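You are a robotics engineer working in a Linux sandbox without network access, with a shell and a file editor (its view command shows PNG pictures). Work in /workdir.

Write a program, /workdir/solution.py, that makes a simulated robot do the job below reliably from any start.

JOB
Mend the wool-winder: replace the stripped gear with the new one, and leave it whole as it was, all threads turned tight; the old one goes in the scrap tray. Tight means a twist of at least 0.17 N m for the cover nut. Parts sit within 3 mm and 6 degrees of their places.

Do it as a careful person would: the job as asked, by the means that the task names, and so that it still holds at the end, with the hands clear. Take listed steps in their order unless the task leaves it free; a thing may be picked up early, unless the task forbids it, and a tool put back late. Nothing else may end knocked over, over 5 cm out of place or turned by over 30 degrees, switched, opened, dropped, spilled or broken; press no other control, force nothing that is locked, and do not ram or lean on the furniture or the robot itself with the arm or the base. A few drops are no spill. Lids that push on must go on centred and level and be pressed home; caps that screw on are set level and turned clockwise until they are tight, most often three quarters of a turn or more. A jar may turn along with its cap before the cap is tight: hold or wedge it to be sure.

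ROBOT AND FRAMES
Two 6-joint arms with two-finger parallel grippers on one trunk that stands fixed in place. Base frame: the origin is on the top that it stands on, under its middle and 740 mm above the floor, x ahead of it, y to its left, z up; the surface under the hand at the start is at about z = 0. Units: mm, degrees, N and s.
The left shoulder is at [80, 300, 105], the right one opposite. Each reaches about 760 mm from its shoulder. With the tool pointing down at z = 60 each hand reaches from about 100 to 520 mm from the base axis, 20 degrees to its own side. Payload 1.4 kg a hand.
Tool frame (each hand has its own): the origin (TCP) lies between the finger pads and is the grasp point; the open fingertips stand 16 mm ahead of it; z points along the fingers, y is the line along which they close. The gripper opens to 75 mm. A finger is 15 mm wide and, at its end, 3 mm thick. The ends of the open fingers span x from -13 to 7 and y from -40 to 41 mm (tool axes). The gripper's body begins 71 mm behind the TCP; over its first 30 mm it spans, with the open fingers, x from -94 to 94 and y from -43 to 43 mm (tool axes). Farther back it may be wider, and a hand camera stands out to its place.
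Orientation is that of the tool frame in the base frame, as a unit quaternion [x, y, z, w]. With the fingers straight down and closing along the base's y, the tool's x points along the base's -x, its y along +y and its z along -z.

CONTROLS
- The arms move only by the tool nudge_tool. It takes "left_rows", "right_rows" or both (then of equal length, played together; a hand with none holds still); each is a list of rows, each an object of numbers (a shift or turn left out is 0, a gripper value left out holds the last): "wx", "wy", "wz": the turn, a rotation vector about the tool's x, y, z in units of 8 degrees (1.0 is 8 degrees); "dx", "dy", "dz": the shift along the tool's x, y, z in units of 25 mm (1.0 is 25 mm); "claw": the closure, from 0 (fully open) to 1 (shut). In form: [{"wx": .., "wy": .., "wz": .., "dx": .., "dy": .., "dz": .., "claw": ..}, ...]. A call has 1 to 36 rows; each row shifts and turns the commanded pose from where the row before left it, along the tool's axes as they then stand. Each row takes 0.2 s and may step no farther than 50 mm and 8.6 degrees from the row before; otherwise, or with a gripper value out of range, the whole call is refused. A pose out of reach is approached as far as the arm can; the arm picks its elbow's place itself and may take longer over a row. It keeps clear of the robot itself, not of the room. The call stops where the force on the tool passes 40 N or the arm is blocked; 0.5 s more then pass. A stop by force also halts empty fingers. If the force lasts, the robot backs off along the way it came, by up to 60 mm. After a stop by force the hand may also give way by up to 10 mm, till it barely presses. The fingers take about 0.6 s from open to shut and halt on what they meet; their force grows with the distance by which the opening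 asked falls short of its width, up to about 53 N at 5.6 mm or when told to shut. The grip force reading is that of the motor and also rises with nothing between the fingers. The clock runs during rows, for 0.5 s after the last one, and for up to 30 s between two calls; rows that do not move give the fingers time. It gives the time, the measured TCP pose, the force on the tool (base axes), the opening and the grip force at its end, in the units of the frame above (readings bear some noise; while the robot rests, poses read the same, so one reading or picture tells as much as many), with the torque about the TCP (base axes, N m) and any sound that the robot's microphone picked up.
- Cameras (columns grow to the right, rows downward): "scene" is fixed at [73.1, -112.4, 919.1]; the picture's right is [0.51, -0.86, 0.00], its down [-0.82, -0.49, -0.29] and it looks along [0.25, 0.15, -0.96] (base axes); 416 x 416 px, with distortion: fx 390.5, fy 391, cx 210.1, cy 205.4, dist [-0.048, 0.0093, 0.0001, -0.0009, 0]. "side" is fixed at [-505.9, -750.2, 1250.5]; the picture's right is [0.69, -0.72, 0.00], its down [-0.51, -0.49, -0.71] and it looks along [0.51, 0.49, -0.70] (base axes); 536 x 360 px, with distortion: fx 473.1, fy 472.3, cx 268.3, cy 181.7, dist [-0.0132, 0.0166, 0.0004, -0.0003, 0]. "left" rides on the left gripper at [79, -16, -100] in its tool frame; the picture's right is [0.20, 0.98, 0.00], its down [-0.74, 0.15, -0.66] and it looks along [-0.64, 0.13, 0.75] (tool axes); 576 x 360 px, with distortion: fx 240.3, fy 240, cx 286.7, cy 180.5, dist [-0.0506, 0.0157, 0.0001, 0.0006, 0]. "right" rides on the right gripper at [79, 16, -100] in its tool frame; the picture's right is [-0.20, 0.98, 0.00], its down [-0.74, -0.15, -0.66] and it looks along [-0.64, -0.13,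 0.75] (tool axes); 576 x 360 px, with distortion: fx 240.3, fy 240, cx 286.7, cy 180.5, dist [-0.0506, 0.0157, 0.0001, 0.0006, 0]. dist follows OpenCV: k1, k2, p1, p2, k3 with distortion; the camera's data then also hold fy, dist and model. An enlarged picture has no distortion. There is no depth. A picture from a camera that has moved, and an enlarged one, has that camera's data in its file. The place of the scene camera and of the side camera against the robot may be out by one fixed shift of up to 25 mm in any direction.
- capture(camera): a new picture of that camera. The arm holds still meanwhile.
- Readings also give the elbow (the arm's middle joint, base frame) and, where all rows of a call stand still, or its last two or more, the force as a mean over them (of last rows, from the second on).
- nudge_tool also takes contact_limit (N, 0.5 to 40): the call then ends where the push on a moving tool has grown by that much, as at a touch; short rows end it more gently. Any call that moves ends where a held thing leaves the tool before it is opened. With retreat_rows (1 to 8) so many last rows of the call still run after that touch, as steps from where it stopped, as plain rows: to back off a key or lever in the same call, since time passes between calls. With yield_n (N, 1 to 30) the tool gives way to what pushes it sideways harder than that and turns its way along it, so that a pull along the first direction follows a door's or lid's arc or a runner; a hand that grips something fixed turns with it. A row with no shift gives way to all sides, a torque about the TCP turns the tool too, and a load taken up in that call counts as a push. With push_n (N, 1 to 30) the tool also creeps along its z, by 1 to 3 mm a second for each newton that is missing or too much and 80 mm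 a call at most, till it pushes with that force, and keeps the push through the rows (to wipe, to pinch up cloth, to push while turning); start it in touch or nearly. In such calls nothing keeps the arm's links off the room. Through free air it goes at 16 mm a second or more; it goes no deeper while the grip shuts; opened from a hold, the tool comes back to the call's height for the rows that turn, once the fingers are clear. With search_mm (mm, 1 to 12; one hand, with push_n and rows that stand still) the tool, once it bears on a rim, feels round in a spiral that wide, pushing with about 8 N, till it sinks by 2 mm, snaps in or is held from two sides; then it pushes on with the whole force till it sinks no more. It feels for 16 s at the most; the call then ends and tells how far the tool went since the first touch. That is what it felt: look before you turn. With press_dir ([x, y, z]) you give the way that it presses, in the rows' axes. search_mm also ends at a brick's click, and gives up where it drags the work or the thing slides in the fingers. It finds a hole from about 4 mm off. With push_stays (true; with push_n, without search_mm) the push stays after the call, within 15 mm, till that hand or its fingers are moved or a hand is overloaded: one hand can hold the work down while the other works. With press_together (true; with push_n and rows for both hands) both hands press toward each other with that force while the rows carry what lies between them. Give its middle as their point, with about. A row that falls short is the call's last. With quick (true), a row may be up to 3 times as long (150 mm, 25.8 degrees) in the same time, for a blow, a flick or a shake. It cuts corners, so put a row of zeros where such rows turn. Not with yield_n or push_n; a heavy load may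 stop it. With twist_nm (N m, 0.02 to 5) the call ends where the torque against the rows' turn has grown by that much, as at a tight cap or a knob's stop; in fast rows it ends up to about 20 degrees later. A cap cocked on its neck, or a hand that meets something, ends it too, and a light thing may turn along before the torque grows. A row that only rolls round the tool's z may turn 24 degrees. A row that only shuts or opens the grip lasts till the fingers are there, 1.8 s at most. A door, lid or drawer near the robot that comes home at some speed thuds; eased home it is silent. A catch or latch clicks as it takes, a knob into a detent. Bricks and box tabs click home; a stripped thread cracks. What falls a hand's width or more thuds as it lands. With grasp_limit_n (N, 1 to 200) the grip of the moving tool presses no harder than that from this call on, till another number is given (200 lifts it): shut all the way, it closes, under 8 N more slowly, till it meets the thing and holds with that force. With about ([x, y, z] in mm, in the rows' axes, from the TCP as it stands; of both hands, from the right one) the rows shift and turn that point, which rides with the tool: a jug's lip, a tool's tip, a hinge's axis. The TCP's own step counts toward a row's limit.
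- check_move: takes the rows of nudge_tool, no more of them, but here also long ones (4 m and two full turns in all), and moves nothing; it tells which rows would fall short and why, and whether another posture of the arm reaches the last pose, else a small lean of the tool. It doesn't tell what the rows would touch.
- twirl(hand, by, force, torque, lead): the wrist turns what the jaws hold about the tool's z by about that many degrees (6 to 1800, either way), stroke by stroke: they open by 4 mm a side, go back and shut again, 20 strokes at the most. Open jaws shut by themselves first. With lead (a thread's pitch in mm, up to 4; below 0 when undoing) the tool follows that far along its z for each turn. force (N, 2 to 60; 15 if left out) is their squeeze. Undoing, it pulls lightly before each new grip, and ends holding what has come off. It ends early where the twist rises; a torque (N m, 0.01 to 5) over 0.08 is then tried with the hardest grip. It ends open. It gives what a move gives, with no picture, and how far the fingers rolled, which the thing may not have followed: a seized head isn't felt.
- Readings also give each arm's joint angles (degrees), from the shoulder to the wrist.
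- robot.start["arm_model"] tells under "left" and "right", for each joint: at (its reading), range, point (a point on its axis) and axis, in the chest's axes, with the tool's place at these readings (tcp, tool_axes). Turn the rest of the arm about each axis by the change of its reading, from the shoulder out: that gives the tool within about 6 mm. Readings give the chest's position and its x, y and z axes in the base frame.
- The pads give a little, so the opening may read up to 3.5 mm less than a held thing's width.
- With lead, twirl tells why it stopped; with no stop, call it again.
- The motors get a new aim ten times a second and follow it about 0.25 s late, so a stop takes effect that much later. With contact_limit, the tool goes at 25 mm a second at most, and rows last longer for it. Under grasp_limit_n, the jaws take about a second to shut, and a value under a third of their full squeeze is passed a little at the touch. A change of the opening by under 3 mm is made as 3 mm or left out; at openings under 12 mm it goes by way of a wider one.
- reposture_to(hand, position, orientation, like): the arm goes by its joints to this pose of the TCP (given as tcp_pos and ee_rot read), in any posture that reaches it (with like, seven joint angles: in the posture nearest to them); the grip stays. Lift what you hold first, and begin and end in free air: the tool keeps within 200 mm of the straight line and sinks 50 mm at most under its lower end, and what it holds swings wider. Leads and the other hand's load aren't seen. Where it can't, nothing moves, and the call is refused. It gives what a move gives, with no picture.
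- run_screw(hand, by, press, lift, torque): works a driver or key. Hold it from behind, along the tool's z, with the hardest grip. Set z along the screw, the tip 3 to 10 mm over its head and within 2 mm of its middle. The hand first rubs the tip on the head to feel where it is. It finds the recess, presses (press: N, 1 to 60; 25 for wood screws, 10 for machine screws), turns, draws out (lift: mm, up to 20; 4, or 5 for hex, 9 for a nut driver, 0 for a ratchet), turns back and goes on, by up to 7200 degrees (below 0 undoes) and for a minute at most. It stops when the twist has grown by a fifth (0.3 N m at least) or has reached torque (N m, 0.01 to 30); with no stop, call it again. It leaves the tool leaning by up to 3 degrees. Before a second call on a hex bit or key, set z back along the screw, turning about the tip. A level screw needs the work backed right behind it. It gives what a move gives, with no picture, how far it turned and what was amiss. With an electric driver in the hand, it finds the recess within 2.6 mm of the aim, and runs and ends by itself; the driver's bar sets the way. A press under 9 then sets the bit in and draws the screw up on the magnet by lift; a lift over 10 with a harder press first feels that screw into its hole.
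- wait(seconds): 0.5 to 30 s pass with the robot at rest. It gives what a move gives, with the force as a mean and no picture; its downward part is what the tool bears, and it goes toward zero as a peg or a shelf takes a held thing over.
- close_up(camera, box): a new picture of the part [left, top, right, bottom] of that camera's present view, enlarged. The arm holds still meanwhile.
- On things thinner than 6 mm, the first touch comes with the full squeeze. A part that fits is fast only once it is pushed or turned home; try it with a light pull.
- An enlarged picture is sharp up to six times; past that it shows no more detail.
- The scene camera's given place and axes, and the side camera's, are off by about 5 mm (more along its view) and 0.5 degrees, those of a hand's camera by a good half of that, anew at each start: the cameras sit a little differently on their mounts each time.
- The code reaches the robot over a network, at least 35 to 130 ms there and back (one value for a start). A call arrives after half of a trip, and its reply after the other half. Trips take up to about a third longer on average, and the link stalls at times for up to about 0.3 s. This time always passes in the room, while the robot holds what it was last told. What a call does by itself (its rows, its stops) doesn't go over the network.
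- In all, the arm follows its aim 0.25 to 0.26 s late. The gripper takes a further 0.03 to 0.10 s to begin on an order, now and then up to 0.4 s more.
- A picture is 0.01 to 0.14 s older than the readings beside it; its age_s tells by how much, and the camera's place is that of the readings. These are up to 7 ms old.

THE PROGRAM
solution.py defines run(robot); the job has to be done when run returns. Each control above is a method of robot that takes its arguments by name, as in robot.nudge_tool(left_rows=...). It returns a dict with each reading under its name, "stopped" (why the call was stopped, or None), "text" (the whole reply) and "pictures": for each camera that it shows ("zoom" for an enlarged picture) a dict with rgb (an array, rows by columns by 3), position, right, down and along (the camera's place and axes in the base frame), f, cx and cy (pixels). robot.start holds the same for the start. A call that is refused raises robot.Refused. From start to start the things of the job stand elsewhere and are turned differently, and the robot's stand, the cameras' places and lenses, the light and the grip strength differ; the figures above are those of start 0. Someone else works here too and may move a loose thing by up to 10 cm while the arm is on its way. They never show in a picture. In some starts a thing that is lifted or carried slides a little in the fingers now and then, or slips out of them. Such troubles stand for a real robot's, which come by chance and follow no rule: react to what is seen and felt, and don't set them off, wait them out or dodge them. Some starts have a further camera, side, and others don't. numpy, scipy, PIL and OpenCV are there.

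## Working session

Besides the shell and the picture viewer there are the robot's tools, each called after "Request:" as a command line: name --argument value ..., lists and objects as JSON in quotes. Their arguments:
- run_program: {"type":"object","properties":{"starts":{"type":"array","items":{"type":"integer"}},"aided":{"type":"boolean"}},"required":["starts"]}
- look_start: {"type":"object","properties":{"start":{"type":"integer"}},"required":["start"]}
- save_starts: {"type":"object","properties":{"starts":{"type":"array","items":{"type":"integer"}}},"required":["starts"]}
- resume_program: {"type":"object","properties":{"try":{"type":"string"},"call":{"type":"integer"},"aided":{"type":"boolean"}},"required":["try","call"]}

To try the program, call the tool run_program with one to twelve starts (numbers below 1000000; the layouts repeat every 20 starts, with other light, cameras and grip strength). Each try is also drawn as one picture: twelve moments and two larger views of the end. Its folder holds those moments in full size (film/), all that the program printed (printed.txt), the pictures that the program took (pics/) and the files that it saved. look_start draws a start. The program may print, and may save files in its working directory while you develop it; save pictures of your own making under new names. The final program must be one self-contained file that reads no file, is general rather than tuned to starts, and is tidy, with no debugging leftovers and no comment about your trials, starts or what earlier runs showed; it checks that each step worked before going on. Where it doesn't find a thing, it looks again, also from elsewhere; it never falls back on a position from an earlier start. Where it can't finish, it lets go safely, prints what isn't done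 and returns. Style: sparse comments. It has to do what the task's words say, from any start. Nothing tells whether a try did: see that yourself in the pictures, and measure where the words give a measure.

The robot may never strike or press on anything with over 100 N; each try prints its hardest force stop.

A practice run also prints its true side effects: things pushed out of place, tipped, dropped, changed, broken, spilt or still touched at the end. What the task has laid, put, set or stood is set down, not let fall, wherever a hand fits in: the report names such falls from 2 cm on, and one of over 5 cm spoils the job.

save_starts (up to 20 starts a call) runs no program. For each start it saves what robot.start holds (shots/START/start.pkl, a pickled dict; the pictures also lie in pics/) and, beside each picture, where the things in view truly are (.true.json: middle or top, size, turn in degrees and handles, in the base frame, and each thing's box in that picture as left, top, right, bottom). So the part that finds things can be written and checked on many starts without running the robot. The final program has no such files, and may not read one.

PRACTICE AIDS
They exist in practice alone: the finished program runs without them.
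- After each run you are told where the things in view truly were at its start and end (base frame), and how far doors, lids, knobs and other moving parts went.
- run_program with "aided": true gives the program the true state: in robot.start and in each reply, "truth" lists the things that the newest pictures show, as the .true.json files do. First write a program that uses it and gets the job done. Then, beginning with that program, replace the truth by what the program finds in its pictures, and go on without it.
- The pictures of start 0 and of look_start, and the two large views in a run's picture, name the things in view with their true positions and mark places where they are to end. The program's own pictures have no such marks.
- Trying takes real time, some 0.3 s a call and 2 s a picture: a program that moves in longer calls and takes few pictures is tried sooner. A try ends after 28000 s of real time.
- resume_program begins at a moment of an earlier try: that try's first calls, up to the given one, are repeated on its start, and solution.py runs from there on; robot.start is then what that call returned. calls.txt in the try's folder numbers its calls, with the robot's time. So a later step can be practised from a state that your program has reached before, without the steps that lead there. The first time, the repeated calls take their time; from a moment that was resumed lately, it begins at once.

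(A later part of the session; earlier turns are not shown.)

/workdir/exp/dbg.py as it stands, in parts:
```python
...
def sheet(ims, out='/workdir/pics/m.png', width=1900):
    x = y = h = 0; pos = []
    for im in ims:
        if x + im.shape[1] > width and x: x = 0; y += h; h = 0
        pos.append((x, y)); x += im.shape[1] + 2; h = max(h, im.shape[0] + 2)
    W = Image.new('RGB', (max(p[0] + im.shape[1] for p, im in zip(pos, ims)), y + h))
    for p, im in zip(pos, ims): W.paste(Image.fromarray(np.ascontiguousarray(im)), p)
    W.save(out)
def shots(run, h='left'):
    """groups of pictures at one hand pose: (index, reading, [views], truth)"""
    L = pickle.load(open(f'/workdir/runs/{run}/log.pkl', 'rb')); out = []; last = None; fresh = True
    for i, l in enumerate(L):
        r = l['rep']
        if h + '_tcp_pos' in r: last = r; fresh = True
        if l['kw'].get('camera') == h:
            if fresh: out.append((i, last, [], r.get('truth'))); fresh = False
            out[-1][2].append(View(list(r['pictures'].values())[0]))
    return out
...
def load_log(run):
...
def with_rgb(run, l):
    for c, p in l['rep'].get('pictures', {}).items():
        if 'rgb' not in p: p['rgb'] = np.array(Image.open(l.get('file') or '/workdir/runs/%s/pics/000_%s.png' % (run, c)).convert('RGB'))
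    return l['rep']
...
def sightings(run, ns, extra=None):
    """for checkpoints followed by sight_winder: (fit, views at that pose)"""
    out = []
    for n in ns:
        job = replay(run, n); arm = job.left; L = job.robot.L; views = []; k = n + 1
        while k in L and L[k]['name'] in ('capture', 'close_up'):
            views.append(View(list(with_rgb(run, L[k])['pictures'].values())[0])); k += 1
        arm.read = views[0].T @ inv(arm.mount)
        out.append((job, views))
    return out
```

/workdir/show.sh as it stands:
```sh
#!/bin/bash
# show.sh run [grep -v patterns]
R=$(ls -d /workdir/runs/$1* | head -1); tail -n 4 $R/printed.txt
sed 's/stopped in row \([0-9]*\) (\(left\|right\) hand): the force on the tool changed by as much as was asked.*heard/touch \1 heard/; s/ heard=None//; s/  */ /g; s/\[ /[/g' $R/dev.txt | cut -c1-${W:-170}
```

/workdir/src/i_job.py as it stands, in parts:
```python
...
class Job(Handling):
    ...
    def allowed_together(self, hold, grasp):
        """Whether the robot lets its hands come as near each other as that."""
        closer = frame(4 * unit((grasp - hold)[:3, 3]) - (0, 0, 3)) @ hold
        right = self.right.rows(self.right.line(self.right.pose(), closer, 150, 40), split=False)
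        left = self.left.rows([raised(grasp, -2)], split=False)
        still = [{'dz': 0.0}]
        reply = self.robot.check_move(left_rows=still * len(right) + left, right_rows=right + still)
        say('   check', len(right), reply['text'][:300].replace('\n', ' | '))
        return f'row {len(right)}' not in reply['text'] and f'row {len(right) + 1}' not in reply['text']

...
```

Request:
run_program --starts '[1,2,3,4,6,7,9,12,13,14,17,18]' --aided true

```text
start 1: the program ran to its end; ended at 38 s after 52 calls; force stops 0; side effects: none; picture: runs/013_start1/film.png
truly, at the start (base frame, mm): winder base middle [296.0, 213.0, 52.0], turned -125.0 degrees; gear cover middle [304.0, 225.0, 48.0], turned -125.0 degrees; drive gear middle [326.0, 256.0, 38.0], turned -125.0 degrees; new gear middle [249.0, -6.0, 15.0], turned 44.0 degrees; spindle gear middle [282.0, 194.0, 38.0], turned -114.0 degrees; cover nut middle [357.0, 300.0, 53.0], turned -125.0 degrees; cover nut middle [252.0, 151.0, 53.0], turned -125.0 degrees; hand wheel middle [326.0, 256.0, 65.0], turned -125.0 degrees; winding cone middle [282.0, 194.0, 84.0], turned -114.0 degrees; stripped gear middle [300.0, 219.0, 29.0], turned -118.0 degrees; scrap top [363.0, -159.0, 10.0], turned -91.0 degrees; scrap tray middle [363.0, -159.0, 17.0], turned -91.0 degrees; project board middle [310.0, 137.0, 3.0], turned -91.0 degrees; winder leaflet middle [580.0, 126.0, 133.0], turned -90.0 degrees; project board middle [520.0, 130.0, -207.0], turned -90.0 degrees
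truly, at the end (base frame, mm): winder base middle [296.0, 213.0, 52.0], turned -125.0 degrees; gear cover middle [304.0, 225.0, 48.0], turned -125.0 degrees; drive gear middle [326.0, 256.0, 38.0], turned -125.0 degrees; new gear middle [249.0, -6.0, 15.0], turned 44.0 degrees; spindle gear middle [282.0, 194.0, 38.0], turned -114.0 degrees; cover nut middle [357.0, 300.0, 53.0], turned -125.0 degrees; cover nut middle [252.0, 151.0, 53.0], turned -125.0 degrees; hand wheel middle [326.0, 256.0, 65.0], turned -125.0 degrees; winding cone middle [282.0, 194.0, 84.0], turned -114.0 degrees; stripped gear middle [300.0, 219.0, 29.0], turned -118.0 degrees; scrap top [363.0, -159.0, 10.0], turned -91.0 degrees; scrap tray middle [363.0, -159.0, 17.0], turned -91.0 degrees; project board middle [310.0, 137.0, 3.0], turned -91.0 degrees
Setback: a camera does not show its fingertips
Setback: a camera does not show its fingertips
Setback: a camera does not show its fingertips
Setback: a camera does not show its fingertips
Setback: a camera does not show its fingertips
Not done: find the things; take the cone off; take the hand wheel off

start 2: the program ran to its end; ended at 204 s after 150 calls; force stops 0; side effects: none; picture: runs/013_start2/film.png
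truly, at the start (base frame, mm): winder base middle [298.0, 108.0, 52.0], turned -100.0 degrees; gear cover middle [301.0, 122.0, 48.0], turned -100.0 degrees; drive gear middle [307.0, 159.0, 38.0], turned -100.0 degrees; new gear middle [248.0, -284.0, 15.0], turned 46.0 degrees; cover nut middle [317.0, 212.0, 53.0], turned -100.0 degrees; cover nut middle [285.0, 33.0, 53.0], turned -100.0 degrees; hand wheel middle [307.0, 159.0, 65.0], turned -100.0 degrees; winding cone middle [294.0, 85.0, 84.0], turned -89.0 degrees; stripped gear middle [299.0, 115.0, 29.0], turned -93.0 degrees; scrap top [196.0, -122.0, 10.0], turned 112.0 degrees; winder leaflet middle [583.0, -78.0, 133.0], turned -89.0 degrees; scrap tray middle [196.0, -122.0, 17.0], turned 112.0 degrees; project board middle [317.0, -46.0, 3.0], turned -91.0 degrees
truly, at the end (base frame, mm): winder base middle [298.0, 108.0, 52.0], turned -100.0 degrees; gear cover middle [301.0, 123.0, 48.0], turned -100.0 degrees; drive gear middle [307.0, 159.0, 38.0], turned -100.0 degrees; new gear middle [248.0, -284.0, 15.0], turned 46.0 degrees; spindle gear middle [294.0, 85.0, 38.0], turned -89.0 degrees; cover nut middle [317.0, 212.0, 53.0], turned -100.0 degrees; cover nut middle [285.0, 33.0, 53.0], turned -100.0 degrees; hand wheel middle [417.0, 277.0, 25.0], turned -99.0 degrees; winding cone middle [226.0, 279.0, 44.0], turned -89.0 degrees; stripped gear middle [300.0, 115.0, 29.0], turned -93.0 degrees; scrap top [196.0, -122.0, 10.0], turned 112.0 degrees; scrap tray middle [196.0, -122.0, 17.0], turned 112.0 degrees

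start 3: the program ran to its end; ended at 205 s after 177 calls; force stops 0; side effects: none; picture: runs/013_start3/film.png
truly, at the start (base frame, mm): winder base middle [302.0, 102.0, 52.0], turned -87.0 degrees; gear cover middle [302.0, 117.0, 48.0], turned -87.0 degrees; drive gear middle [300.0, 153.0, 38.0], turned -87.0 degrees; new gear middle [227.0, -291.0, 15.0], turned -127.0 degrees; spindle gear middle [303.0, 79.0, 38.0], turned -76.0 degrees; cover nut middle [297.0, 207.0, 53.0], turned -87.0 degrees; cover nut middle [306.0, 26.0, 53.0], turned -87.0 degrees; hand wheel middle [300.0, 153.0, 65.0], turned -87.0 degrees; winding cone middle [303.0, 79.0, 84.0], turned -76.0 degrees; stripped gear middle [302.0, 109.0, 29.0], turned -80.0 degrees; scrap top [237.0, -188.0, 10.0], turned 21.0 degrees; scrap tray middle [237.0, -188.0, 17.0], turned 21.0 degrees; winder leaflet middle [586.0, 65.0, 133.0], turned -90.0 degrees; project board middle [303.0, -25.0, 3.0], turned -92.0 degrees
truly, at the end (base frame, mm): winder base middle [303.0, 102.0, 52.0], turned -87.0 degrees; gear cover middle [302.0, 117.0, 48.0], turned -87.0 degrees; drive gear middle [300.0, 154.0, 38.0], turned -87.0 degrees; new gear middle [227.0, -291.0, 15.0], turned -127.0 degrees; spindle gear middle [304.0, 79.0, 38.0], turned -77.0 degrees; cover nut middle [298.0, 208.0, 53.0], turned -87.0 degrees; cover nut middle [306.0, 26.0, 53.0], turned -87.0 degrees; hand wheel middle [233.0, 289.0, 25.0], turned -85.0 degrees; winding cone middle [204.0, -70.0, 44.0], turned -76.0 degrees; stripped gear middle [302.0, 109.0, 29.0], turned -80.0 degrees; scrap top [237.0, -188.0, 10.0], turned 21.0 degrees; scrap tray middle [237.0, -188.0, 17.0], turned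 21.0 degrees
Setback: a camera does not show its fingertips
Setback: a camera does not show its fingertips
Setback: the hand was stopped on its way
Setback: the hand was stopped on its way

start 4: the program ran to its end; ended at 35 s after 52 calls; force stops 0; side effects: none; picture: runs/013_start4/film.png
truly, at the start (base frame, mm): winder base middle [304.0, 77.0, 52.0], turned -68.0 degrees; gear cover middle [299.0, 90.0, 48.0], turned -68.0 degrees; drive gear middle [285.0, 125.0, 38.0], turned -68.0 degrees; new gear middle [259.0, -200.0, 15.0], turned 26.0 degrees; cover nut middle [265.0, 175.0, 53.0], turned -68.0 degrees; cover nut middle [333.0, 6.0, 53.0], turned -68.0 degrees; hand wheel middle [285.0, 125.0, 65.0], turned -68.0 degrees; winding cone middle [313.0, 55.0, 84.0], turned -57.0 degrees; stripped gear middle [302.0, 83.0, 29.0], turned -61.0 degrees; scrap top [162.0, -187.0, 10.0], turned 79.0 degrees; scrap tray middle [161.0, -187.0, 17.0], turned 79.0 degrees; project board middle [297.0, 61.0, 3.0], turned -88.0 degrees; winder leaflet middle [579.0, 48.0, 133.0], turned -91.0 degrees
truly, at the end (base frame, mm): winder base middle [304.0, 77.0, 52.0], turned -68.0 degrees; gear cover middle [299.0, 90.0, 48.0], turned -68.0 degrees; drive gear middle [285.0, 125.0, 38.0], turned -68.0 degrees; new gear middle [259.0, -200.0, 15.0], turned 26.0 degrees; cover nut middle [265.0, 175.0, 53.0], turned -68.0 degrees; cover nut middle [333.0, 6.0, 53.0], turned -68.0 degrees; hand wheel middle [285.0, 125.0, 65.0], turned -68.0 degrees; winding cone middle [313.0, 55.0, 84.0], turned -57.0 degrees; stripped gear middle [302.0, 83.0, 29.0], turned -61.0 degrees; scrap top [162.0, -187.0, 10.0], turned 79.0 degrees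; scrap tray middle [161.0, -187.0, 17.0], turned 79.0 degrees
Setback: a camera does not show its fingertips
Setback: a camera does not show its fingertips
Setback: a camera does not show its fingertips
Setback: a camera does not show its fingertips
Setback: a camera does not show its fingertips
Not done: find the things; take the cone off; take the hand wheel off

start 6: the program ran to its end; ended at 226 s after 191 calls; force stops 0; side effects: none; picture: runs/013_start6/film.png
truly, at the start (base frame, mm): winder base middle [309.0, 81.0, 52.0], turned -54.0 degrees; gear cover middle [301.0, 93.0, 48.0], turned -54.0 degrees; drive gear middle [279.0, 123.0, 38.0], turned -54.0 degrees; new gear middle [242.0, -216.0, 15.0], turned 160.0 degrees; cover nut middle [247.0, 167.0, 53.0], turned -54.0 degrees; cover nut middle [354.0, 20.0, 53.0], turned -54.0 degrees; hand wheel middle [279.0, 123.0, 65.0], turned -54.0 degrees; winding cone middle [323.0, 63.0, 84.0], turned -43.0 degrees; stripped gear middle [305.0, 87.0, 29.0], turned -47.0 degrees; scrap top [377.0, -281.0, 10.0], turned -90.0 degrees; scrap tray middle [377.0, -281.0, 17.0], turned -90.0 degrees; winder leaflet middle [579.0, 66.0, 133.0], turned -90.0 degrees; project board middle [319.0, 14.0, 3.0], turned -90.0 degrees
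truly, at the end (base frame, mm): winder base middle [310.0, 82.0, 52.0], turned -54.0 degrees; gear cover middle [301.0, 94.0, 48.0], turned -54.0 degrees; drive gear middle [279.0, 124.0, 38.0], turned -54.0 degrees; new gear middle [242.0, -216.0, 15.0], turned 160.0 degrees; spindle gear middle [323.0, 63.0, 38.0], turned -43.0 degrees; cover nut middle [247.0, 168.0, 53.0], turned -54.0 degrees; cover nut middle [354.0, 20.0, 53.0], turned -54.0 degrees; hand wheel middle [369.0, 306.0, 25.0], turned -52.0 degrees; winding cone middle [235.0, -40.0, 44.0], turned -43.0 degrees; stripped gear middle [306.0, 88.0, 29.0], turned -47.0 degrees; scrap top [377.0, -281.0, 10.0], turned -90.0 degrees; scrap tray middle [377.0, -281.0, 17.0], turned -90.0 degrees
Setback: a camera does not show its fingertips
Setback: a camera does not show its fingertips
Setback: a camera does not show its fingertips
Setback: the hand was stopped on its way
Setback: the hand was stopped on its way

start 7: the program ran to its end; ended at 39 s after 52 calls; force stops 0; side effects: none; picture: runs/013_start7/film.png
truly, at the start (base frame, mm): winder base middle [228.0, 22.0, 52.0], turned -87.0 degrees; gear cover middle [228.0, 37.0, 48.0], turned -87.0 degrees; drive gear middle [226.0, 74.0, 38.0], turned -87.0 degrees; new gear middle [176.0, -272.0, 15.0], turned -119.0 degrees; spindle gear middle [229.0, -1.0, 38.0], turned -76.0 degrees; cover nut middle [224.0, 128.0, 53.0], turned -87.0 degrees; cover nut middle [232.0, -54.0, 53.0], turned -87.0 degrees; hand wheel middle [226.0, 74.0, 65.0], turned -87.0 degrees; winding cone middle [229.0, -1.0, 84.0], turned -76.0 degrees; stripped gear middle [228.0, 29.0, 29.0], turned -80.0 degrees; scrap top [204.0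, -367.0, 10.0], turned 92.0 degrees; winder leaflet middle [579.0, -178.0, 133.0], turned -89.0 degrees; scrap tray middle [204.0, -367.0, 17.0], turned 92.0 degrees; project board middle [300.0, -122.0, 3.0], turned -86.0 degrees
truly, at the end (base frame, mm): winder base middle [228.0, 22.0, 52.0], turned -87.0 degrees; gear cover middle [228.0, 37.0, 48.0], turned -87.0 degrees; drive gear middle [226.0, 74.0, 38.0], turned -87.0 degrees; new gear middle [176.0, -272.0, 15.0], turned -119.0 degrees; spindle gear middle [229.0, -1.0, 38.0], turned -76.0 degrees; cover nut middle [224.0, 128.0, 53.0], turned -87.0 degrees; cover nut middle [232.0, -54.0, 53.0], turned -87.0 degrees; hand wheel middle [226.0, 74.0, 65.0], turned -87.0 degrees; winding cone middle [229.0, -1.0, 84.0], turned -76.0 degrees; stripped gear middle [228.0, 29.0, 29.0], turned -80.0 degrees; scrap top [204.0, -367.0, 10.0], turned 92.0 degrees; scrap tray middle [204.0, -367.0, 17.0], turned 92.0 degrees; project board middle [300.0, -122.0, 3.0], turned -86.0 degrees
Setback: a camera does not show its fingertips
Setback: a camera does not show its fingertips
Setback: a camera does not show its fingertips
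Setback: a camera does not show its fingertips
Setback: a camera does not show its fingertips
Not done: find the things; take the cone off; take the hand wheel off

start 9: the program ran to its end; ended at 208 s after 152 calls; force stops 0; side effects: none; picture: runs/013_start9/film.png
truly, at the start (base frame, mm): winder base middle [281.0, 212.0, 52.0], turned -89.0 degrees; gear cover middle [281.0, 227.0, 48.0], turned -89.0 degrees; drive gear middle [280.0, 264.0, 38.0], turned -89.0 degrees; new gear middle [264.0, -209.0, 15.0], turned -101.0 degrees; cover nut middle [279.0, 318.0, 53.0], turned -89.0 degrees; cover nut middle [282.0, 136.0, 53.0], turned -89.0 degrees; hand wheel middle [280.0, 264.0, 65.0], turned -89.0 degrees; winding cone middle [281.0, 189.0, 84.0], turned -78.0 degrees; scrap top [166.0, -118.0, 10.0], turned -113.0 degrees; winder leaflet middle [580.0, 130.0, 133.0], turned -90.0 degrees; project board middle [313.0, 38.0, 3.0], turned -92.0 degrees; scrap tray middle [166.0, -118.0, 17.0], turned -113.0 degrees
truly, at the end (base frame, mm): winder base middle [278.0, 204.0, 52.0], turned -90.0 degrees; gear cover middle [278.0, 219.0, 48.0], turned -90.0 degrees; drive gear middle [278.0, 256.0, 38.0], turned -90.0 degrees; new gear middle [264.0, -209.0, 15.0], turned -101.0 degrees; spindle gear middle [278.0, 180.0, 38.0], turned -78.0 degrees; cover nut middle [278.0, 310.0, 53.0], turned -90.0 degrees; cover nut middle [278.0, 128.0, 53.0], turned -90.0 degrees; hand wheel middle [386.0, 47.0, 25.0], turned -89.0 degrees; winding cone middle [275.0, -10.0, 44.0], turned -77.0 degrees; scrap top [166.0, -118.0, 10.0], turned -113.0 degrees; scrap tray middle [166.0, -118.0, 17.0], turned -113.0 degrees

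start 12: the program ran to its end; ended at 251 s after 204 calls; force stops 0; side effects: none; picture: runs/013_start12/film.png
truly, at the start (base frame, mm): winder base middle [334.0, 187.0, 52.0], turned -90.0 degrees; gear cover middle [334.0, 202.0, 48.0], turned -90.0 degrees; drive gear middle [334.0, 239.0, 38.0], turned -90.0 degrees; new gear middle [186.0, -96.0, 15.0], turned -55.0 degrees; spindle gear middle [334.0, 164.0, 38.0], turned -78.0 degrees; cover nut middle [333.0, 293.0, 53.0], turned -90.0 degrees; cover nut middle [335.0, 111.0, 53.0], turned -90.0 degrees; hand wheel middle [334.0, 239.0, 65.0], turned -90.0 degrees; winding cone middle [334.0, 164.0, 84.0], turned -78.0 degrees; stripped gear middle [334.0, 194.0, 29.0], turned -82.0 degrees; scrap top [352.0, -218.0, 10.0], turned -89.0 degrees; scrap tray middle [352.0, -218.0, 17.0], turned -89.0 degrees; winder leaflet middle [572.0, 159.0, 133.0], turned -86.0 degrees; project board middle [285.0, 75.0, 3.0], turned -89.0 degrees
truly, at the end (base frame, mm): winder base middle [335.0, 188.0, 52.0], turned -89.0 degrees; gear cover middle [335.0, 203.0, 48.0], turned -89.0 degrees; drive gear middle [334.0, 241.0, 38.0], turned -89.0 degrees; new gear middle [186.0, -96.0, 15.0], turned -55.0 degrees; spindle gear middle [335.0, 165.0, 38.0], turned -78.0 degrees; cover nut middle [334.0, 294.0, 53.0], turned -89.0 degrees; cover nut middle [335.0, 112.0, 53.0], turned -89.0 degrees; hand wheel middle [338.0, 384.0, 25.0], turned -86.0 degrees; winding cone middle [322.0, -36.0, 44.0], turned -79.0 degrees; stripped gear middle [335.0, 195.0, 29.0], turned -82.0 degrees; scrap top [352.0, -218.0, 10.0], turned -89.0 degrees; scrap tray middle [352.0, -218.0, 17.0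], turned -89.0 degrees; project board middle [285.0, 76.0, 3.0], turned -89.0 degrees
Setback: the hand was stopped on its way
Setback: the hand was stopped on its way
Setback: the hand was stopped on its way
Setback: the hand was stopped on its way
Setback: the hand was stopped on its way
Not done: take the hand wheel off
Setback: the hand was stopped on its way

start 13: the program ran to its end; ended at 35 s after 52 calls; force stops 0; side effects: none; picture: runs/013_start13/film.png
truly, at the start (base frame, mm): winder base middle [221.0, 203.0, 52.0], turned -92.0 degrees; gear cover middle [221.0, 218.0, 48.0], turned -92.0 degrees; drive gear middle [222.0, 255.0, 38.0], turned -92.0 degrees; new gear middle [198.0, 12.0, 15.0], turned 102.0 degrees; cover nut middle [224.0, 309.0, 53.0], turned -92.0 degrees; cover nut middle [218.0, 127.0, 53.0], turned -92.0 degrees; hand wheel middle [222.0, 255.0, 65.0], turned -92.0 degrees; winding cone middle [220.0, 180.0, 84.0], turned -81.0 degrees; scrap top [373.0, -257.0, 10.0], turned -86.0 degrees; scrap tray middle [373.0, -257.0, 17.0], turned -86.0 degrees; winder leaflet middle [580.0, 80.0, 133.0], turned -90.0 degrees; project board middle [291.0, 33.0, 3.0], turned -86.0 degrees
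truly, at the end (base frame, mm): winder base middle [221.0, 203.0, 52.0], turned -92.0 degrees; gear cover middle [221.0, 218.0, 48.0], turned -92.0 degrees; drive gear middle [222.0, 255.0, 38.0], turned -92.0 degrees; new gear middle [198.0, 12.0, 15.0], turned 102.0 degrees; cover nut middle [224.0, 309.0, 53.0], turned -92.0 degrees; cover nut middle [218.0, 127.0, 53.0], turned -92.0 degrees; hand wheel middle [222.0, 255.0, 65.0], turned -92.0 degrees; winding cone middle [220.0, 180.0, 84.0], turned -81.0 degrees; scrap top [373.0, -257.0, 10.0], turned -86.0 degrees; scrap tray middle [373.0, -257.0, 17.0], turned -86.0 degrees
Setback: a camera does not show its fingertips
Setback: a camera does not show its fingertips
Setback: a camera does not show its fingertips
Setback: a camera does not show its fingertips
Setback: a camera does not show its fingertips
Not done: find the things; take the cone off; take the hand wheel off

start 14: the program ran to its end; ended at 47 s after 77 calls; force stops 0; side effects: none; picture: runs/013_start14/film.png
truly, at the start (base frame, mm): winder base middle [290.0, 43.0, 52.0], turned -130.0 degrees; gear cover middle [300.0, 54.0, 48.0], turned -130.0 degrees; drive gear middle [323.0, 83.0, 38.0], turned -130.0 degrees; new gear middle [193.0, -165.0, 15.0], turned -178.0 degrees; spindle gear middle [275.0, 25.0, 38.0], turned -118.0 degrees; cover nut middle [357.0, 124.0, 53.0], turned -130.0 degrees; cover nut middle [242.0, -16.0, 53.0], turned -130.0 degrees; hand wheel middle [323.0, 83.0, 65.0], turned -130.0 degrees; winding cone middle [275.0, 25.0, 84.0], turned -118.0 degrees; stripped gear middle [294.0, 48.0, 29.0], turned -122.0 degrees; scrap top [223.0, -379.0, 10.0], turned -73.0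 degrees; scrap tray middle [223.0, -379.0, 17.0], turned -73.0 degrees; project board middle [298.0, -92.0, 3.0], turned -90.0 degrees; winder leaflet middle [566.0, -44.0, 133.0], turned -90.0 degrees
truly, at the end (base frame, mm): winder base middle [290.0, 43.0, 52.0], turned -130.0 degrees; gear cover middle [300.0, 54.0, 48.0], turned -130.0 degrees; drive gear middle [323.0, 83.0, 38.0], turned -130.0 degrees; new gear middle [193.0, -165.0, 15.0], turned -178.0 degrees; spindle gear middle [275.0, 25.0, 38.0], turned -118.0 degrees; cover nut middle [357.0, 124.0, 53.0], turned -130.0 degrees; cover nut middle [242.0, -16.0, 53.0], turned -130.0 degrees; hand wheel middle [323.0, 83.0, 65.0], turned -130.0 degrees; winding cone middle [275.0, 25.0, 84.0], turned -118.0 degrees; stripped gear middle [294.0, 48.0, 29.0], turned -122.0 degrees; scrap top [223.0, -379.0, 10.0], turned -73.0 degrees; scrap tray middle [223.0, -379.0, 17.0], turned -73.0 degrees; project board middle [298.0, -92.0, 3.0], turned -90.0 degrees
Setback: a camera does not show its fingertips
Setback: a camera does not show its fingertips
Setback: a camera does not show its fingertips
Setback: a camera does not show its fingertips
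Setback: a camera does not show its fingertips
Not done: find the things; take the cone off; take the hand wheel off

start 17: the program ran to its end; ended at 51 s after 77 calls; force stops 0; side effects: none; picture: runs/013_start17/film.png
truly, at the start (base frame, mm): winder base middle [278.0, 106.0, 52.0], turned -102.0 degrees; gear cover middle [281.0, 121.0, 48.0], turned -102.0 degrees; drive gear middle [288.0, 157.0, 38.0], turned -102.0 degrees; new gear middle [168.0, 32.0, 15.0], turned 48.0 degrees; cover nut middle [299.0, 210.0, 53.0], turned -102.0 degrees; cover nut middle [263.0, 32.0, 53.0], turned -102.0 degrees; hand wheel middle [288.0, 157.0, 65.0], turned -102.0 degrees; winding cone middle [273.0, 84.0, 84.0], turned -90.0 degrees; stripped gear middle [279.0, 113.0, 29.0], turned -94.0 degrees; scrap top [310.0, -340.0, 10.0], turned -13.0 degrees; scrap tray middle [310.0, -340.0, 17.0], turned -13.0 degrees; project board middle [306.0, -85.0, 3.0], turned -89.0 degrees; winder leaflet middle [566.0, -61.0, 133.0], turned -90.0 degrees; puzzle frame middle [520.0, -70.0, -197.0], turned -90.0 degrees; project board middle [520.0, -70.0, -207.0], turned -90.0 degrees
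truly, at the end (base frame, mm): winder base middle [278.0, 106.0, 52.0], turned -102.0 degrees; gear cover middle [281.0, 121.0, 48.0], turned -102.0 degrees; drive gear middle [288.0, 157.0, 38.0], turned -102.0 degrees; new gear middle [168.0, 32.0, 15.0], turned 48.0 degrees; cover nut middle [299.0, 210.0, 53.0], turned -102.0 degrees; cover nut middle [263.0, 32.0, 53.0], turned -102.0 degrees; hand wheel middle [288.0, 157.0, 65.0], turned -102.0 degrees; winding cone middle [273.0, 84.0, 84.0], turned -90.0 degrees; stripped gear middle [279.0, 113.0, 29.0], turned -94.0 degrees; scrap top [310.0, -340.0, 10.0], turned -13.0 degrees; scrap tray middle [310.0, -340.0, 17.0], turned -13.0 degrees; project board middle [306.0, -85.0, 3.0], turned -89.0 degrees
Setback: a camera does not show its fingertips
Setback: a camera does not show its fingertips
Setback: a camera does not show its fingertips
Setback: a camera does not show its fingertips
Setback: a camera does not show its fingertips
Not done: find the things; take the cone off; take the hand wheel off

start 18: the program ran to its end; ended at 36 s after 52 calls; force stops 0; side effects: none; picture: runs/013_start18/film.png
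truly, at the start (base frame, mm): winder base middle [323.0, 163.0, 52.0], turned -117.0 degrees; gear cover middle [330.0, 176.0, 48.0], turned -117.0 degrees; drive gear middle [347.0, 210.0, 38.0], turned -117.0 degrees; new gear middle [196.0, -53.0, 15.0], turned 147.0 degrees; spindle gear middle [313.0, 143.0, 38.0], turned -105.0 degrees; cover nut middle [371.0, 258.0, 53.0], turned -117.0 degrees; cover nut middle [289.0, 95.0, 53.0], turned -117.0 degrees; hand wheel middle [347.0, 210.0, 65.0], turned -117.0 degrees; winding cone middle [313.0, 143.0, 84.0], turned -105.0 degrees; stripped gear middle [326.0, 169.0, 29.0], turned -109.0 degrees; scrap top [225.0, -170.0, 10.0], turned -102.0 degrees; project board middle [302.0, 124.0, 3.0], turned -87.0 degrees; scrap tray middle [225.0, -170.0, 17.0], turned -102.0 degrees; winder leaflet middle [578.0, 115.0, 133.0], turned -90.0 degrees
truly, at the end (base frame, mm): winder base middle [323.0, 163.0, 52.0], turned -117.0 degrees; gear cover middle [330.0, 176.0, 48.0], turned -117.0 degrees; drive gear middle [347.0, 210.0, 38.0], turned -117.0 degrees; new gear middle [196.0, -53.0, 15.0], turned 147.0 degrees; spindle gear middle [313.0, 143.0, 38.0], turned -105.0 degrees; cover nut middle [371.0, 258.0, 53.0], turned -117.0 degrees; cover nut middle [289.0, 95.0, 53.0], turned -117.0 degrees; hand wheel middle [347.0, 210.0, 65.0], turned -117.0 degrees; winding cone middle [313.0, 143.0, 84.0], turned -105.0 degrees; stripped gear middle [326.0, 169.0, 29.0], turned -109.0 degrees; scrap top [225.0, -170.0, 10.0], turned -102.0 degrees; scrap tray middle [225.0, -170.0, 17.0], turned -102.0 degrees; project board middle [302.0, 124.0, 3.0], turned -87.0 degrees
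Setback: a camera does not show its fingertips
Setback: a camera does not show its fingertips
Setback: a camera does not show its fingertips
Setback: a camera does not show its fingertips
Setback: a camera does not show its fingertips
Not done: find the things; take the cone off; take the hand wheel off
```

```bash
cd /workdir; for d in runs/013_*; do echo $d $(grep tips $d/dev.txt | head -4 | sed 's/tips//; s/  */ /g' | tr '\n' ' '); done; W=200 ./show.sh 013_start12 | grep -v truth | sed -n '5,200p' | grep -vE "bear|winder (left|right)" | cut -c1-330 | head -60
```

```text
runs/013_start1 0.67 0.87 [ 77.56 -17.91 -92.66] SETBACK a camera does not show its finger 0.65 0.86 [ 77.55 -17.91 -92.66] SETBACK a camera does not show its finger
runs/013_start12 0.79 0.87 [ 83.9 -17.08 -103.54] 0.84 0.87 [ 75.09 11.73 -97.86]
runs/013_start13 0.60 0.51 [ 77.97 -14.48 -96.07] SETBACK a camera does not show its finger 0.64 0.51 [ 78. -14.46 -96.1 ] SETBACK a camera does not show its finger
runs/013_start14 0.80 0.77 [ 80.92 -15.46 -93.35] 0.50 0.76 [ 77.87 16.18 -101.16] SETBACK a camera does not show its finger 0.80 0.79 [ 80.9 -15.52 -93.29]
runs/013_start17 0.70 0.76 [ 78.98 -17.5 -101.65] 0.81 0.53 [ 79.62 17.43 -100.77] SETBACK a camera does not show its finger 0.79 0.82 [ 78.96 -17.45 -101.64]
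runs/013_start18 0.50 0.75 [ 77.4 -15.68 -99.55] SETBACK a camera does not show its finger 0.52 0.77 [ 77.39 -15.68 -99.57] SETBACK a camera does not show its finger
runs/013_start2 0.79 0.81 [ 78.03 -18.54 -101.58] 0.86 0.85 [ 77.67 17.13 -95.63]
runs/013_start3 0.69 0.81 [ 76.11 -15.51 -92.14] SETBACK a camera does not show its finger 0.69 0.82 [ 76.12 -15.51 -92.14] SETBACK a camera does not show its finger
runs/013_start4 0.57 0.80 [ 82.01 -14.82 -98.85] SETBACK a camera does not show its finger 0.64 0.81 [ 82.08 -14.78 -98.86] SETBACK a camera does not show its finger
runs/013_start6 0.57 0.84 [ 81.23 -17.63 -103.43] SETBACK a camera does not show its finger 0.59 0.84 [ 81.24 -17.6 -103.44] SETBACK a camera does not show its finger
runs/013_start7 0.37 0.56 [ 83.21 -16.93 -105.21] SETBACK a camera does not show its finger 0.40 0.46 [ 83.14 -16.91 -105.22] SETBACK a camera does not show its finger
runs/013_start9 0.80 0.84 [ 75.62 -15.82 -98.24] 0.87 0.85 [ 80.08 18.14 -104.82]
===== prepare n 0 t 0 06:54:47
tips 0.79 0.87 [83.9 -17.08 -103.54]
tips 0.84 0.87 [75.09 11.73 -97.86]
== checkpoint 37 prepare t=45
===== pull_off cone n 37 t 45 06:56:14
 hold 31.81680793757694 (322.1 66.1 34.3 yaw -20.1 tilt 40.0) [112. -8. 19.7]
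 check 5 every row is in reach
 [58] touch 8
 lower [-0.89 1.02 1.2 ] [0.39 0.11 0.41] [-0.3 -0.5 0.6] True
 [59] touch 5
 lower [-0.78 1.52 1.31] [0.57 0.37 0.28] [-0.2 -0.7 0. ] True
 at grasp [-0.94 -0.67 0.04 0.26 0.05 0.14] [-1.8 -0.1 -0.6]
 [81] heard=pop
 sight 86 cone 0.67 124 [-0.01 -0.26 0.11 0.14 -0.16 -0.01] (324.9 162.6 70.6 yaw -89.7 tilt 1.2)
 sight 88 cone 0.72 131 [-0.12 -0.27 -3.83 0.09 0.18 0.09] (315.2 -36.7 17.4 yaw -89.4 tilt 0.1)
 [90] touch 6
 lower [0.83 -0.3 4.81] [-0.13 0.05 0.19] [-1.6 1. 0.5] True
 [91] touch 4
 lower [0.21 -0.91 4.7 ] [-0.25 -0.05 0.19] [-1.6 1.8 -0.8] True
 [93] ]
 sight 94 cone 0.81 197 [-1.07 0.76 -0.9 -0.08 -0.21 -0.01] (316.8 -37.4 9.8 yaw -89.5 tilt 0.5)
== checkpoint 95 pull_off t=122
===== pull_off hand wheel n 95 t 122 06:59:55
 hold 29.043403928036646 (332.8 104.0 77.3 yaw 6.7 tilt 40.0) [76. -0. 62.4]
 check 6 every row is in reach
 [104] 
SETBACK the hand was stopped on its way
== checkpoint 105 setback t=135
===== pull_off hand wheel n 108 t 140 07:00:26
 hold 29.298440511088216 (332.8 104.1 77.3 yaw 6.7 tilt 40.0) [76. -0. 62.4]
 check 5 every row is in reach
 [117] 
SETBACK the hand was stopped on its way
== checkpoint 118 setback t=147
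===== pull_off hand wheel n 121 t 152 07:00:48
 hold 29.37913525503678 (332.8 104.1 77.3 yaw 6.7 tilt 40.0) [76. -0. 62.4]
 check 5 every row is in reach
 [130] 
SETBACK the hand was stopped on its way
== checkpoint 131 setback t=160
===== pull_off hand wheel n 134 t 164 07:01:11
 hold 29.363998292008056 (332.8 104.1 77.3 yaw 6.7 tilt 40.0) [76. 0. 62.4]
 check 4 every row is in reach
 [154] touch 10
 lower [0.1 1.76 0.82] [0.62 -0.18 0.23] [1. 1.2 1. ] True
 at grasp [-0.03 0.1 1.13 -0.01 -0.03 0.14] [-1.3 0.9 -0.1]
 [174] heard=pop
 [178] 
SETBACK the hand was stopped on its way
== checkpoint 179 setback t=214
 [182] 
SETBACK the hand was stopped on its way
== checkpoint 183 setback t=219
===== recover n 183 t 219 07:04:33
 [186] 
SETBACK the hand was stopped on its way
== checkpoint 187 setback t=224
 sight 192 hand wheel 0.76 213 [0.46 0.16 -0.06 0.38 0.15 -3.14] (336.0 383.6 21.6 yaw -93.0 tilt 0.9)
 [194] touch 9
 lower [-0.2 0.61 2.25] [-0.03 0.05 -0.12] [0.5 0.4 2.1] True
```

```bash
cd /workdir && for s in 12 3 6; do echo == $s; grep -E "out of reach|^      \[" runs/013_start$s/dev.txt | grep -v "changed by as much" | cut -c1-200 | head; done; cat > /tmp/g.py <<'E'
exec(open('/workdir/exp/dbg.py').read())
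L={l['n']:l for l in load_log('013_start12')}
for n in (93,104,178):
    print(n, len(L[n]['kw'].get('left_rows',[])), len(L[n]['kw'].get('right_rows',[])), repr(L[n]['rep']['text'][:900]))
ims=[]
for s in (1,13,7,18,4,14):
    run='013_start%d'%s; L={l['n']:l for l in load_log(run)}
    st=with_rgb(run,L[0]); 
    ns=[n for n in L if L[n]['name'] in('capture','close_up')][:3]
    ims+= [cv2.resize(list(with_rgb(run,L[n])['pictures'].values())[0]['rgb'],None,fx=.6,fy=.6,interpolation=cv2.INTER_AREA) for n in ns]
sheet(ims,width=2100)
E
python3 /tmp/g.py
```

```text
== 12
      [81]  heard=pop
      [93] ]
      [104] 
      [117] 
      [130] 
      [174]  heard=pop
      [178] 
      [182] 
      [186] 
== 3
      [94]  heard=pop
      [116] 
      [159]  heard=pop
      [163] 
== 6
      [106]  heard=pop
      [129] 
      [172]  heard=pop
      [176] 
93 3 0 "time_s: 122.5\nleft_tcp_pos: [323.4, -38.3, 105.1]\nleft_ee_rot: [-0.024, 1.0, -0.008, -0.002]\nleft_force: [-1.9, 1.1, -0.8]\nleft_wrist_torque: [-0.01, -0.03, 0.02]\nleft_grip_width: 48.8\nleft_grasp_force: 0.0\nleft_joint angles: [47.3, 45.0, 0.0, 46.5, 87.9, 89.2, 50.1]\nleft_elbow: [200.1, 148.0, 292.0]\nleft hand out of reach, approached as far as the arm can: row 3 (row 3: joint 4 at its end (1 is at the shoulder); short by 8.0 mm and 0.0 degrees)\nright_tcp_pos: [217.5, -493.1, 151.1]\nright_ee_rot: [0.423, 0.906, -0.003, 0.015]\nright_force: [0.8, -0.1, -1.3]\nright_wrist_torque: [-0.01, 0.01, -0.04]\nright_grip_width: 0.0\nright_grasp_force: 9.1\nright_joint angles: [-51.0, 3.3, 0.0, 95.1, 80.0, 89.6, -0.8]\nright_elbow: [82.0, -327.1, 368.9]\nleft joints allow a turn about the tool's z of: [0.0, -60.0]\nchest position: [-0.1, -0.1, 105.1]\nchest axes: [[1.0, 0.0, 0.0], [0.0, 1.0, 0.0], [0.0, 0.0,"
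104 0 30 "time_s: 135.3\nleft_tcp_pos: [331.9, 242.1, 108.6]\nleft_ee_rot: [0.688, 0.726, 0.0, 0.001]\nleft_force: [0.7, -0.8, 0.4]\nleft_wrist_torque: [0.01, 0.03, -0.02]\nleft_grip_width: 73.7\nleft_grasp_force: 0.1\nleft_joint angles: [20.3, 4.4, 0.0, 103.7, 71.7, 90.0, -66.6]\nleft_elbow: [98.0, 286.0, 368.0]\nright_tcp_pos: [310.7, -452.1, 229.9]\nright_ee_rot: [0.337, 0.934, -0.005, 0.12]\nright_force: [-0.6, 0.4, -0.6]\nright_wrist_torque: [0.03, -0.03, -0.01]\nright_grip_width: 0.0\nright_grasp_force: 9.5\nright_joint angles: [-33.7, 6.7, 0.0, 72.2, 87.7, 87.3, 6.2]\nright_elbow: [102.1, -328.0, 367.2]\nright hand out of reach, approached as far as the arm can: row 9 (row 9: joint 4 at its end (1 is at the shoulder); short by 20.0 mm and 3.0 degrees)\nright joints allow a turn about the tool's z of: [110.0, -130.0]\nchest position: [-0.1, -0.1, 105.1]\nchest axes: [[1.0, 0.0, 0.0], [0.0, 1.0, 0.0], [0.0, 0.0,"
178 0 32 "time_s: 214.4\nleft_tcp_pos: [335.7, 246.6, 86.1]\nleft_ee_rot: [0.688, 0.725, 0.023, -0.007]\nleft_force: [-0.6, 0.9, -1.3]\nleft_wrist_torque: [-0.05, 0.02, -0.01]\nleft_grip_width: 53.0\nleft_grasp_force: 40.7\nleft_joint angles: [20.8, 5.4, 0.0, 108.3, 66.1, 92.7, -66.2]\nleft_elbow: [102.1, 284.0, 367.9]\nright_tcp_pos: [444.4, -109.8, 229.0]\nright_ee_rot: [0.071, 0.965, 0.24, 0.081]\nright_force: [3.7, 0.5, 0.4]\nright_wrist_torque: [0.03, 0.0, -0.01]\nright_grip_width: 0.0\nright_grasp_force: 10.1\nright_joint angles: [15.2, 33.7, 0.0, 40.5, 86.7, 67.3, 27.5]\nright_elbow: [221.0, -255.9, 325.0]\nright hand out of reach, approached as far as the arm can: row 13 (row 13: joint 4 at its end (1 is at the shoulder); short by 29.0 mm and 3.0 degrees)\nright joints allow a turn about the tool's z of: [90.0, 0.0]\nchest position: [-0.1, -0.1, 105.1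]\nchest axes: [[1.0, 0.0, 0.0], [0.0, 1.0, 0.0], [0.0, 0.0"
```

View /workdir/pics/m.png

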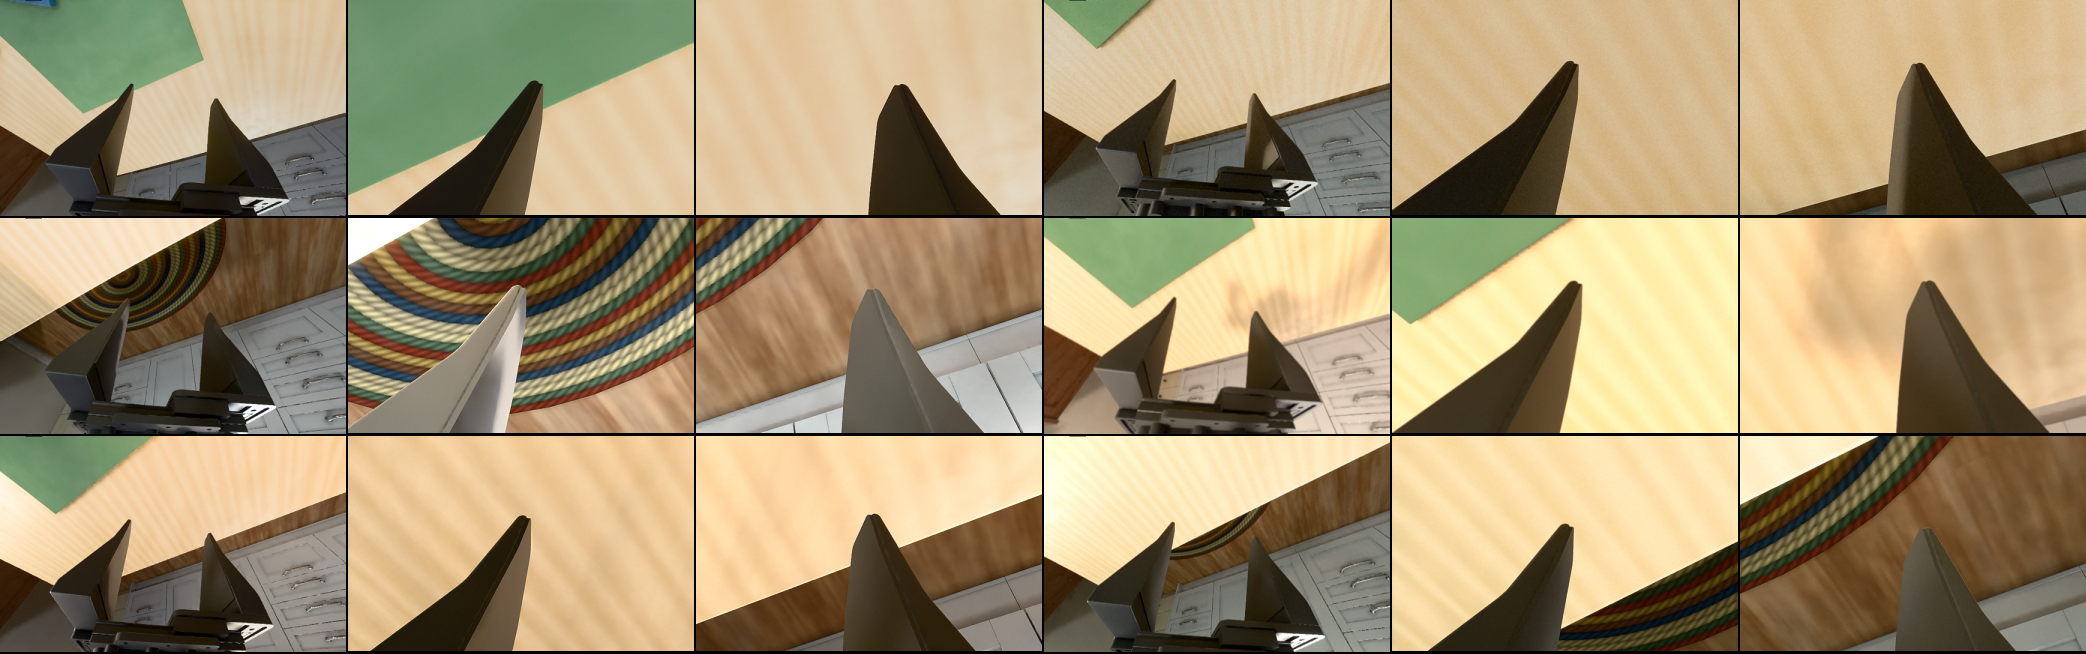

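```bash
cd /workdir && W=150 ./show.sh 013_start9 | sed -n '/pull_off cone/,$p' | grep -vE "sight|lower|touch|checkpoint" | cut -c1-150 | head -70
```

```text
===== pull_off cone n 36 t 44 06:56:28
 winder left 0.72 1954 [0.86 -0.5 0.04 -0.24 -0.25 -0.06] play [0.1 0.33 -0.05] (283.3 211.7 0.0 yaw -89.0 tilt 0.0)
 hold 32.5551279698783 (277.4 91.0 34.3 yaw -13.6 tilt 40.0) [112. -8. 19.7]
 check 5 every row is in reach
 winder right 0.81 842 [-1.36 -0.25 -1.6 -0.2 0.07 -0.55] play [-0.14 -0.09 0.11] (283.4 212.7 0.0 yaw -88.9 tilt 0.0)
 winder right 0.78 777 [-1.29 -1.44 -0.59 0.18 0.09 0.12] play [0.89 -0.66 0.18] (283.4 212.9 0.0 yaw -88.9 tilt 0.0)
 bear right -8 [-0.69 -2.11 -2.35] [-0.59 0.2 -0.02] [0.5 -1.9 9.8] 0.0
 bear right -16 [-0.59 -4.02 -4.21] [-1.05 0.27 -0.07] [-0.6 -1.6 12.8] 0.0
 bear right -24 [-2.57 -4.64 -6.59] [-1.51 0.67 0.01] [-0.9 -3.2 19.7] 0.0
 winder left 0.72 1936 [-0.03 0.13 -0.04 -0.14 -0.11 -0.02] play [-0.12 -0.04 0.02] (283.3 213.0 0.0 yaw -88.9 tilt 0.0)
 at grasp [1.12 0.03 -0.72 0.12 -0.27 -0.06] [-1.9 1.1 -0.8]
 bear left 4 [0.7 0.01 0.79] [-0.01 0.34 0. ] [-0.9 0.4 -0.8] 29.9
 bear left 8 [-0.01 -0.3 1.19] [-0. 0.34 -0.11] [-1.6 0.4 -0.2] 29.9
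 bear left 12 [-0.72 -1.01 1.58] [-0.01 0.34 -0.23] [-0.4 1.4 -0.9] 29.9
 bear left 16 [-0.92 -0.21 2.07] [-0.12 0.45 -0.23] [-0.8 0.5 -5.9] 29.9
 bear left 20 [-1.53 -1.13 2.16] [-0. 0.34 -0.46] [0.3 -0.1 -5.9] 29.9
 [79] heard=pop
 bear left 24 [-1.84 -1.14 2.87] [-0.11 0.23 -0.57] [2.3 -0.8 -1.5] 29.9
 truth winder base [281.0, 212.0, 51.0] -89.0 0 [6.0, 97.0]
 truth winding cone [277.0, 188.0, 109.0] -77.0 1 [70.0, 148.0]
 truth winding cone [275.0, -10.0, 44.0] -77.0 0 [6.0, 82.0]
===== pull_off hand wheel n 93 t 124 07:00:12
 winder left 0.77 1767 [-1.18 0.8 0.01 -0. 0.03 0.15] play [-0.42 -0.7 0.02] (283.2 213.3 0.0 yaw -88.9 tilt 0.0)
 hold 31.836450256905202 (276.9 129.8 75.1 yaw -37.2 tilt 50.0) [76. -0. 62.4]
 check 6 every row is in reach
 winder right 0.72 1181 [-0.5 1.51 0.53 -0.26 0.01 -0.16] play [-0.86 -0.3 -0.08] (283.1 213.0 0.0 yaw -89.0 tilt 0.0)
 winder right 0.81 789 [-0.25 0.4 -0.24 -0.05 -0.16 -0.02] play [-0.26 -0.17 0.1 ] (283.1 213.1 0.0 yaw -89.0 tilt 0.0)
 bear right -8 [-1.57 -1.61 -2.37] [-0.81 -0.13 -0.27] [1. -0.2 6.1] 0.0
 bear right -16 [-1.94 -3.06 -6.3 ] [-1.32 0.03 0.04] [-2.3 -4. 13.4] 0.0
 bear right -24 [-3.02 -4.5 -9.64] [-1.5 0.67 -0.06] [-1.5 -3. 17.7] 0.0
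 winder left 0.75 1720 [-1.47 0.67 -0.07 -0.03 -0.03 0.21] play [-0.46 -1. 0.06] (283.2 213.3 0.0 yaw -89.0 tilt 0.0)
 at grasp [0.27 0.04 -0.37 0.03 0.02 0.26] [1.2 0.3 -0.1]
 bear left 4 [0.2 0.9 0.2] [0.16 -0.16 0.08] [-0.2 0.1 0.4] 53.0
 bear left 8 [0.58 1.4 1.19] [0.24 -0.08 0.25] [0.1 -0.1 -1.5] 53.0
 bear left 12 [0.58 1.9 1.6 ] [0.4 -0.08 0.25] [-0.5 -1. -7.8] 53.0
 bear left 16 [0.77 2.6 1.6 ] [0.57 -0.23 0.25] [-0.2 -1.4 -7.1] 53.0
 bear left 20 [0.77 2.6 1.9 ] [0.65 -0.31 0.25] [0.4 1.3 -9.6] 53.0
 [136] heard=pop
 bear left 24 [1.51 4.4 5.92] [1.06 -0.87 0.26] [-0.2 -1.1 -0.7] 53.0
 truth winder base [282.0, 215.0, 51.0] -89.0 0 [6.0, 97.0]
 truth hand wheel [282.0, 269.0, 88.0] -89.0 2 [68.0, 109.0]
 truth hand wheel [386.0, 47.0, 25.0] -89.0 0 [6.0, 44.0]
===== withdraw n 150 t 202 07:04:35
```

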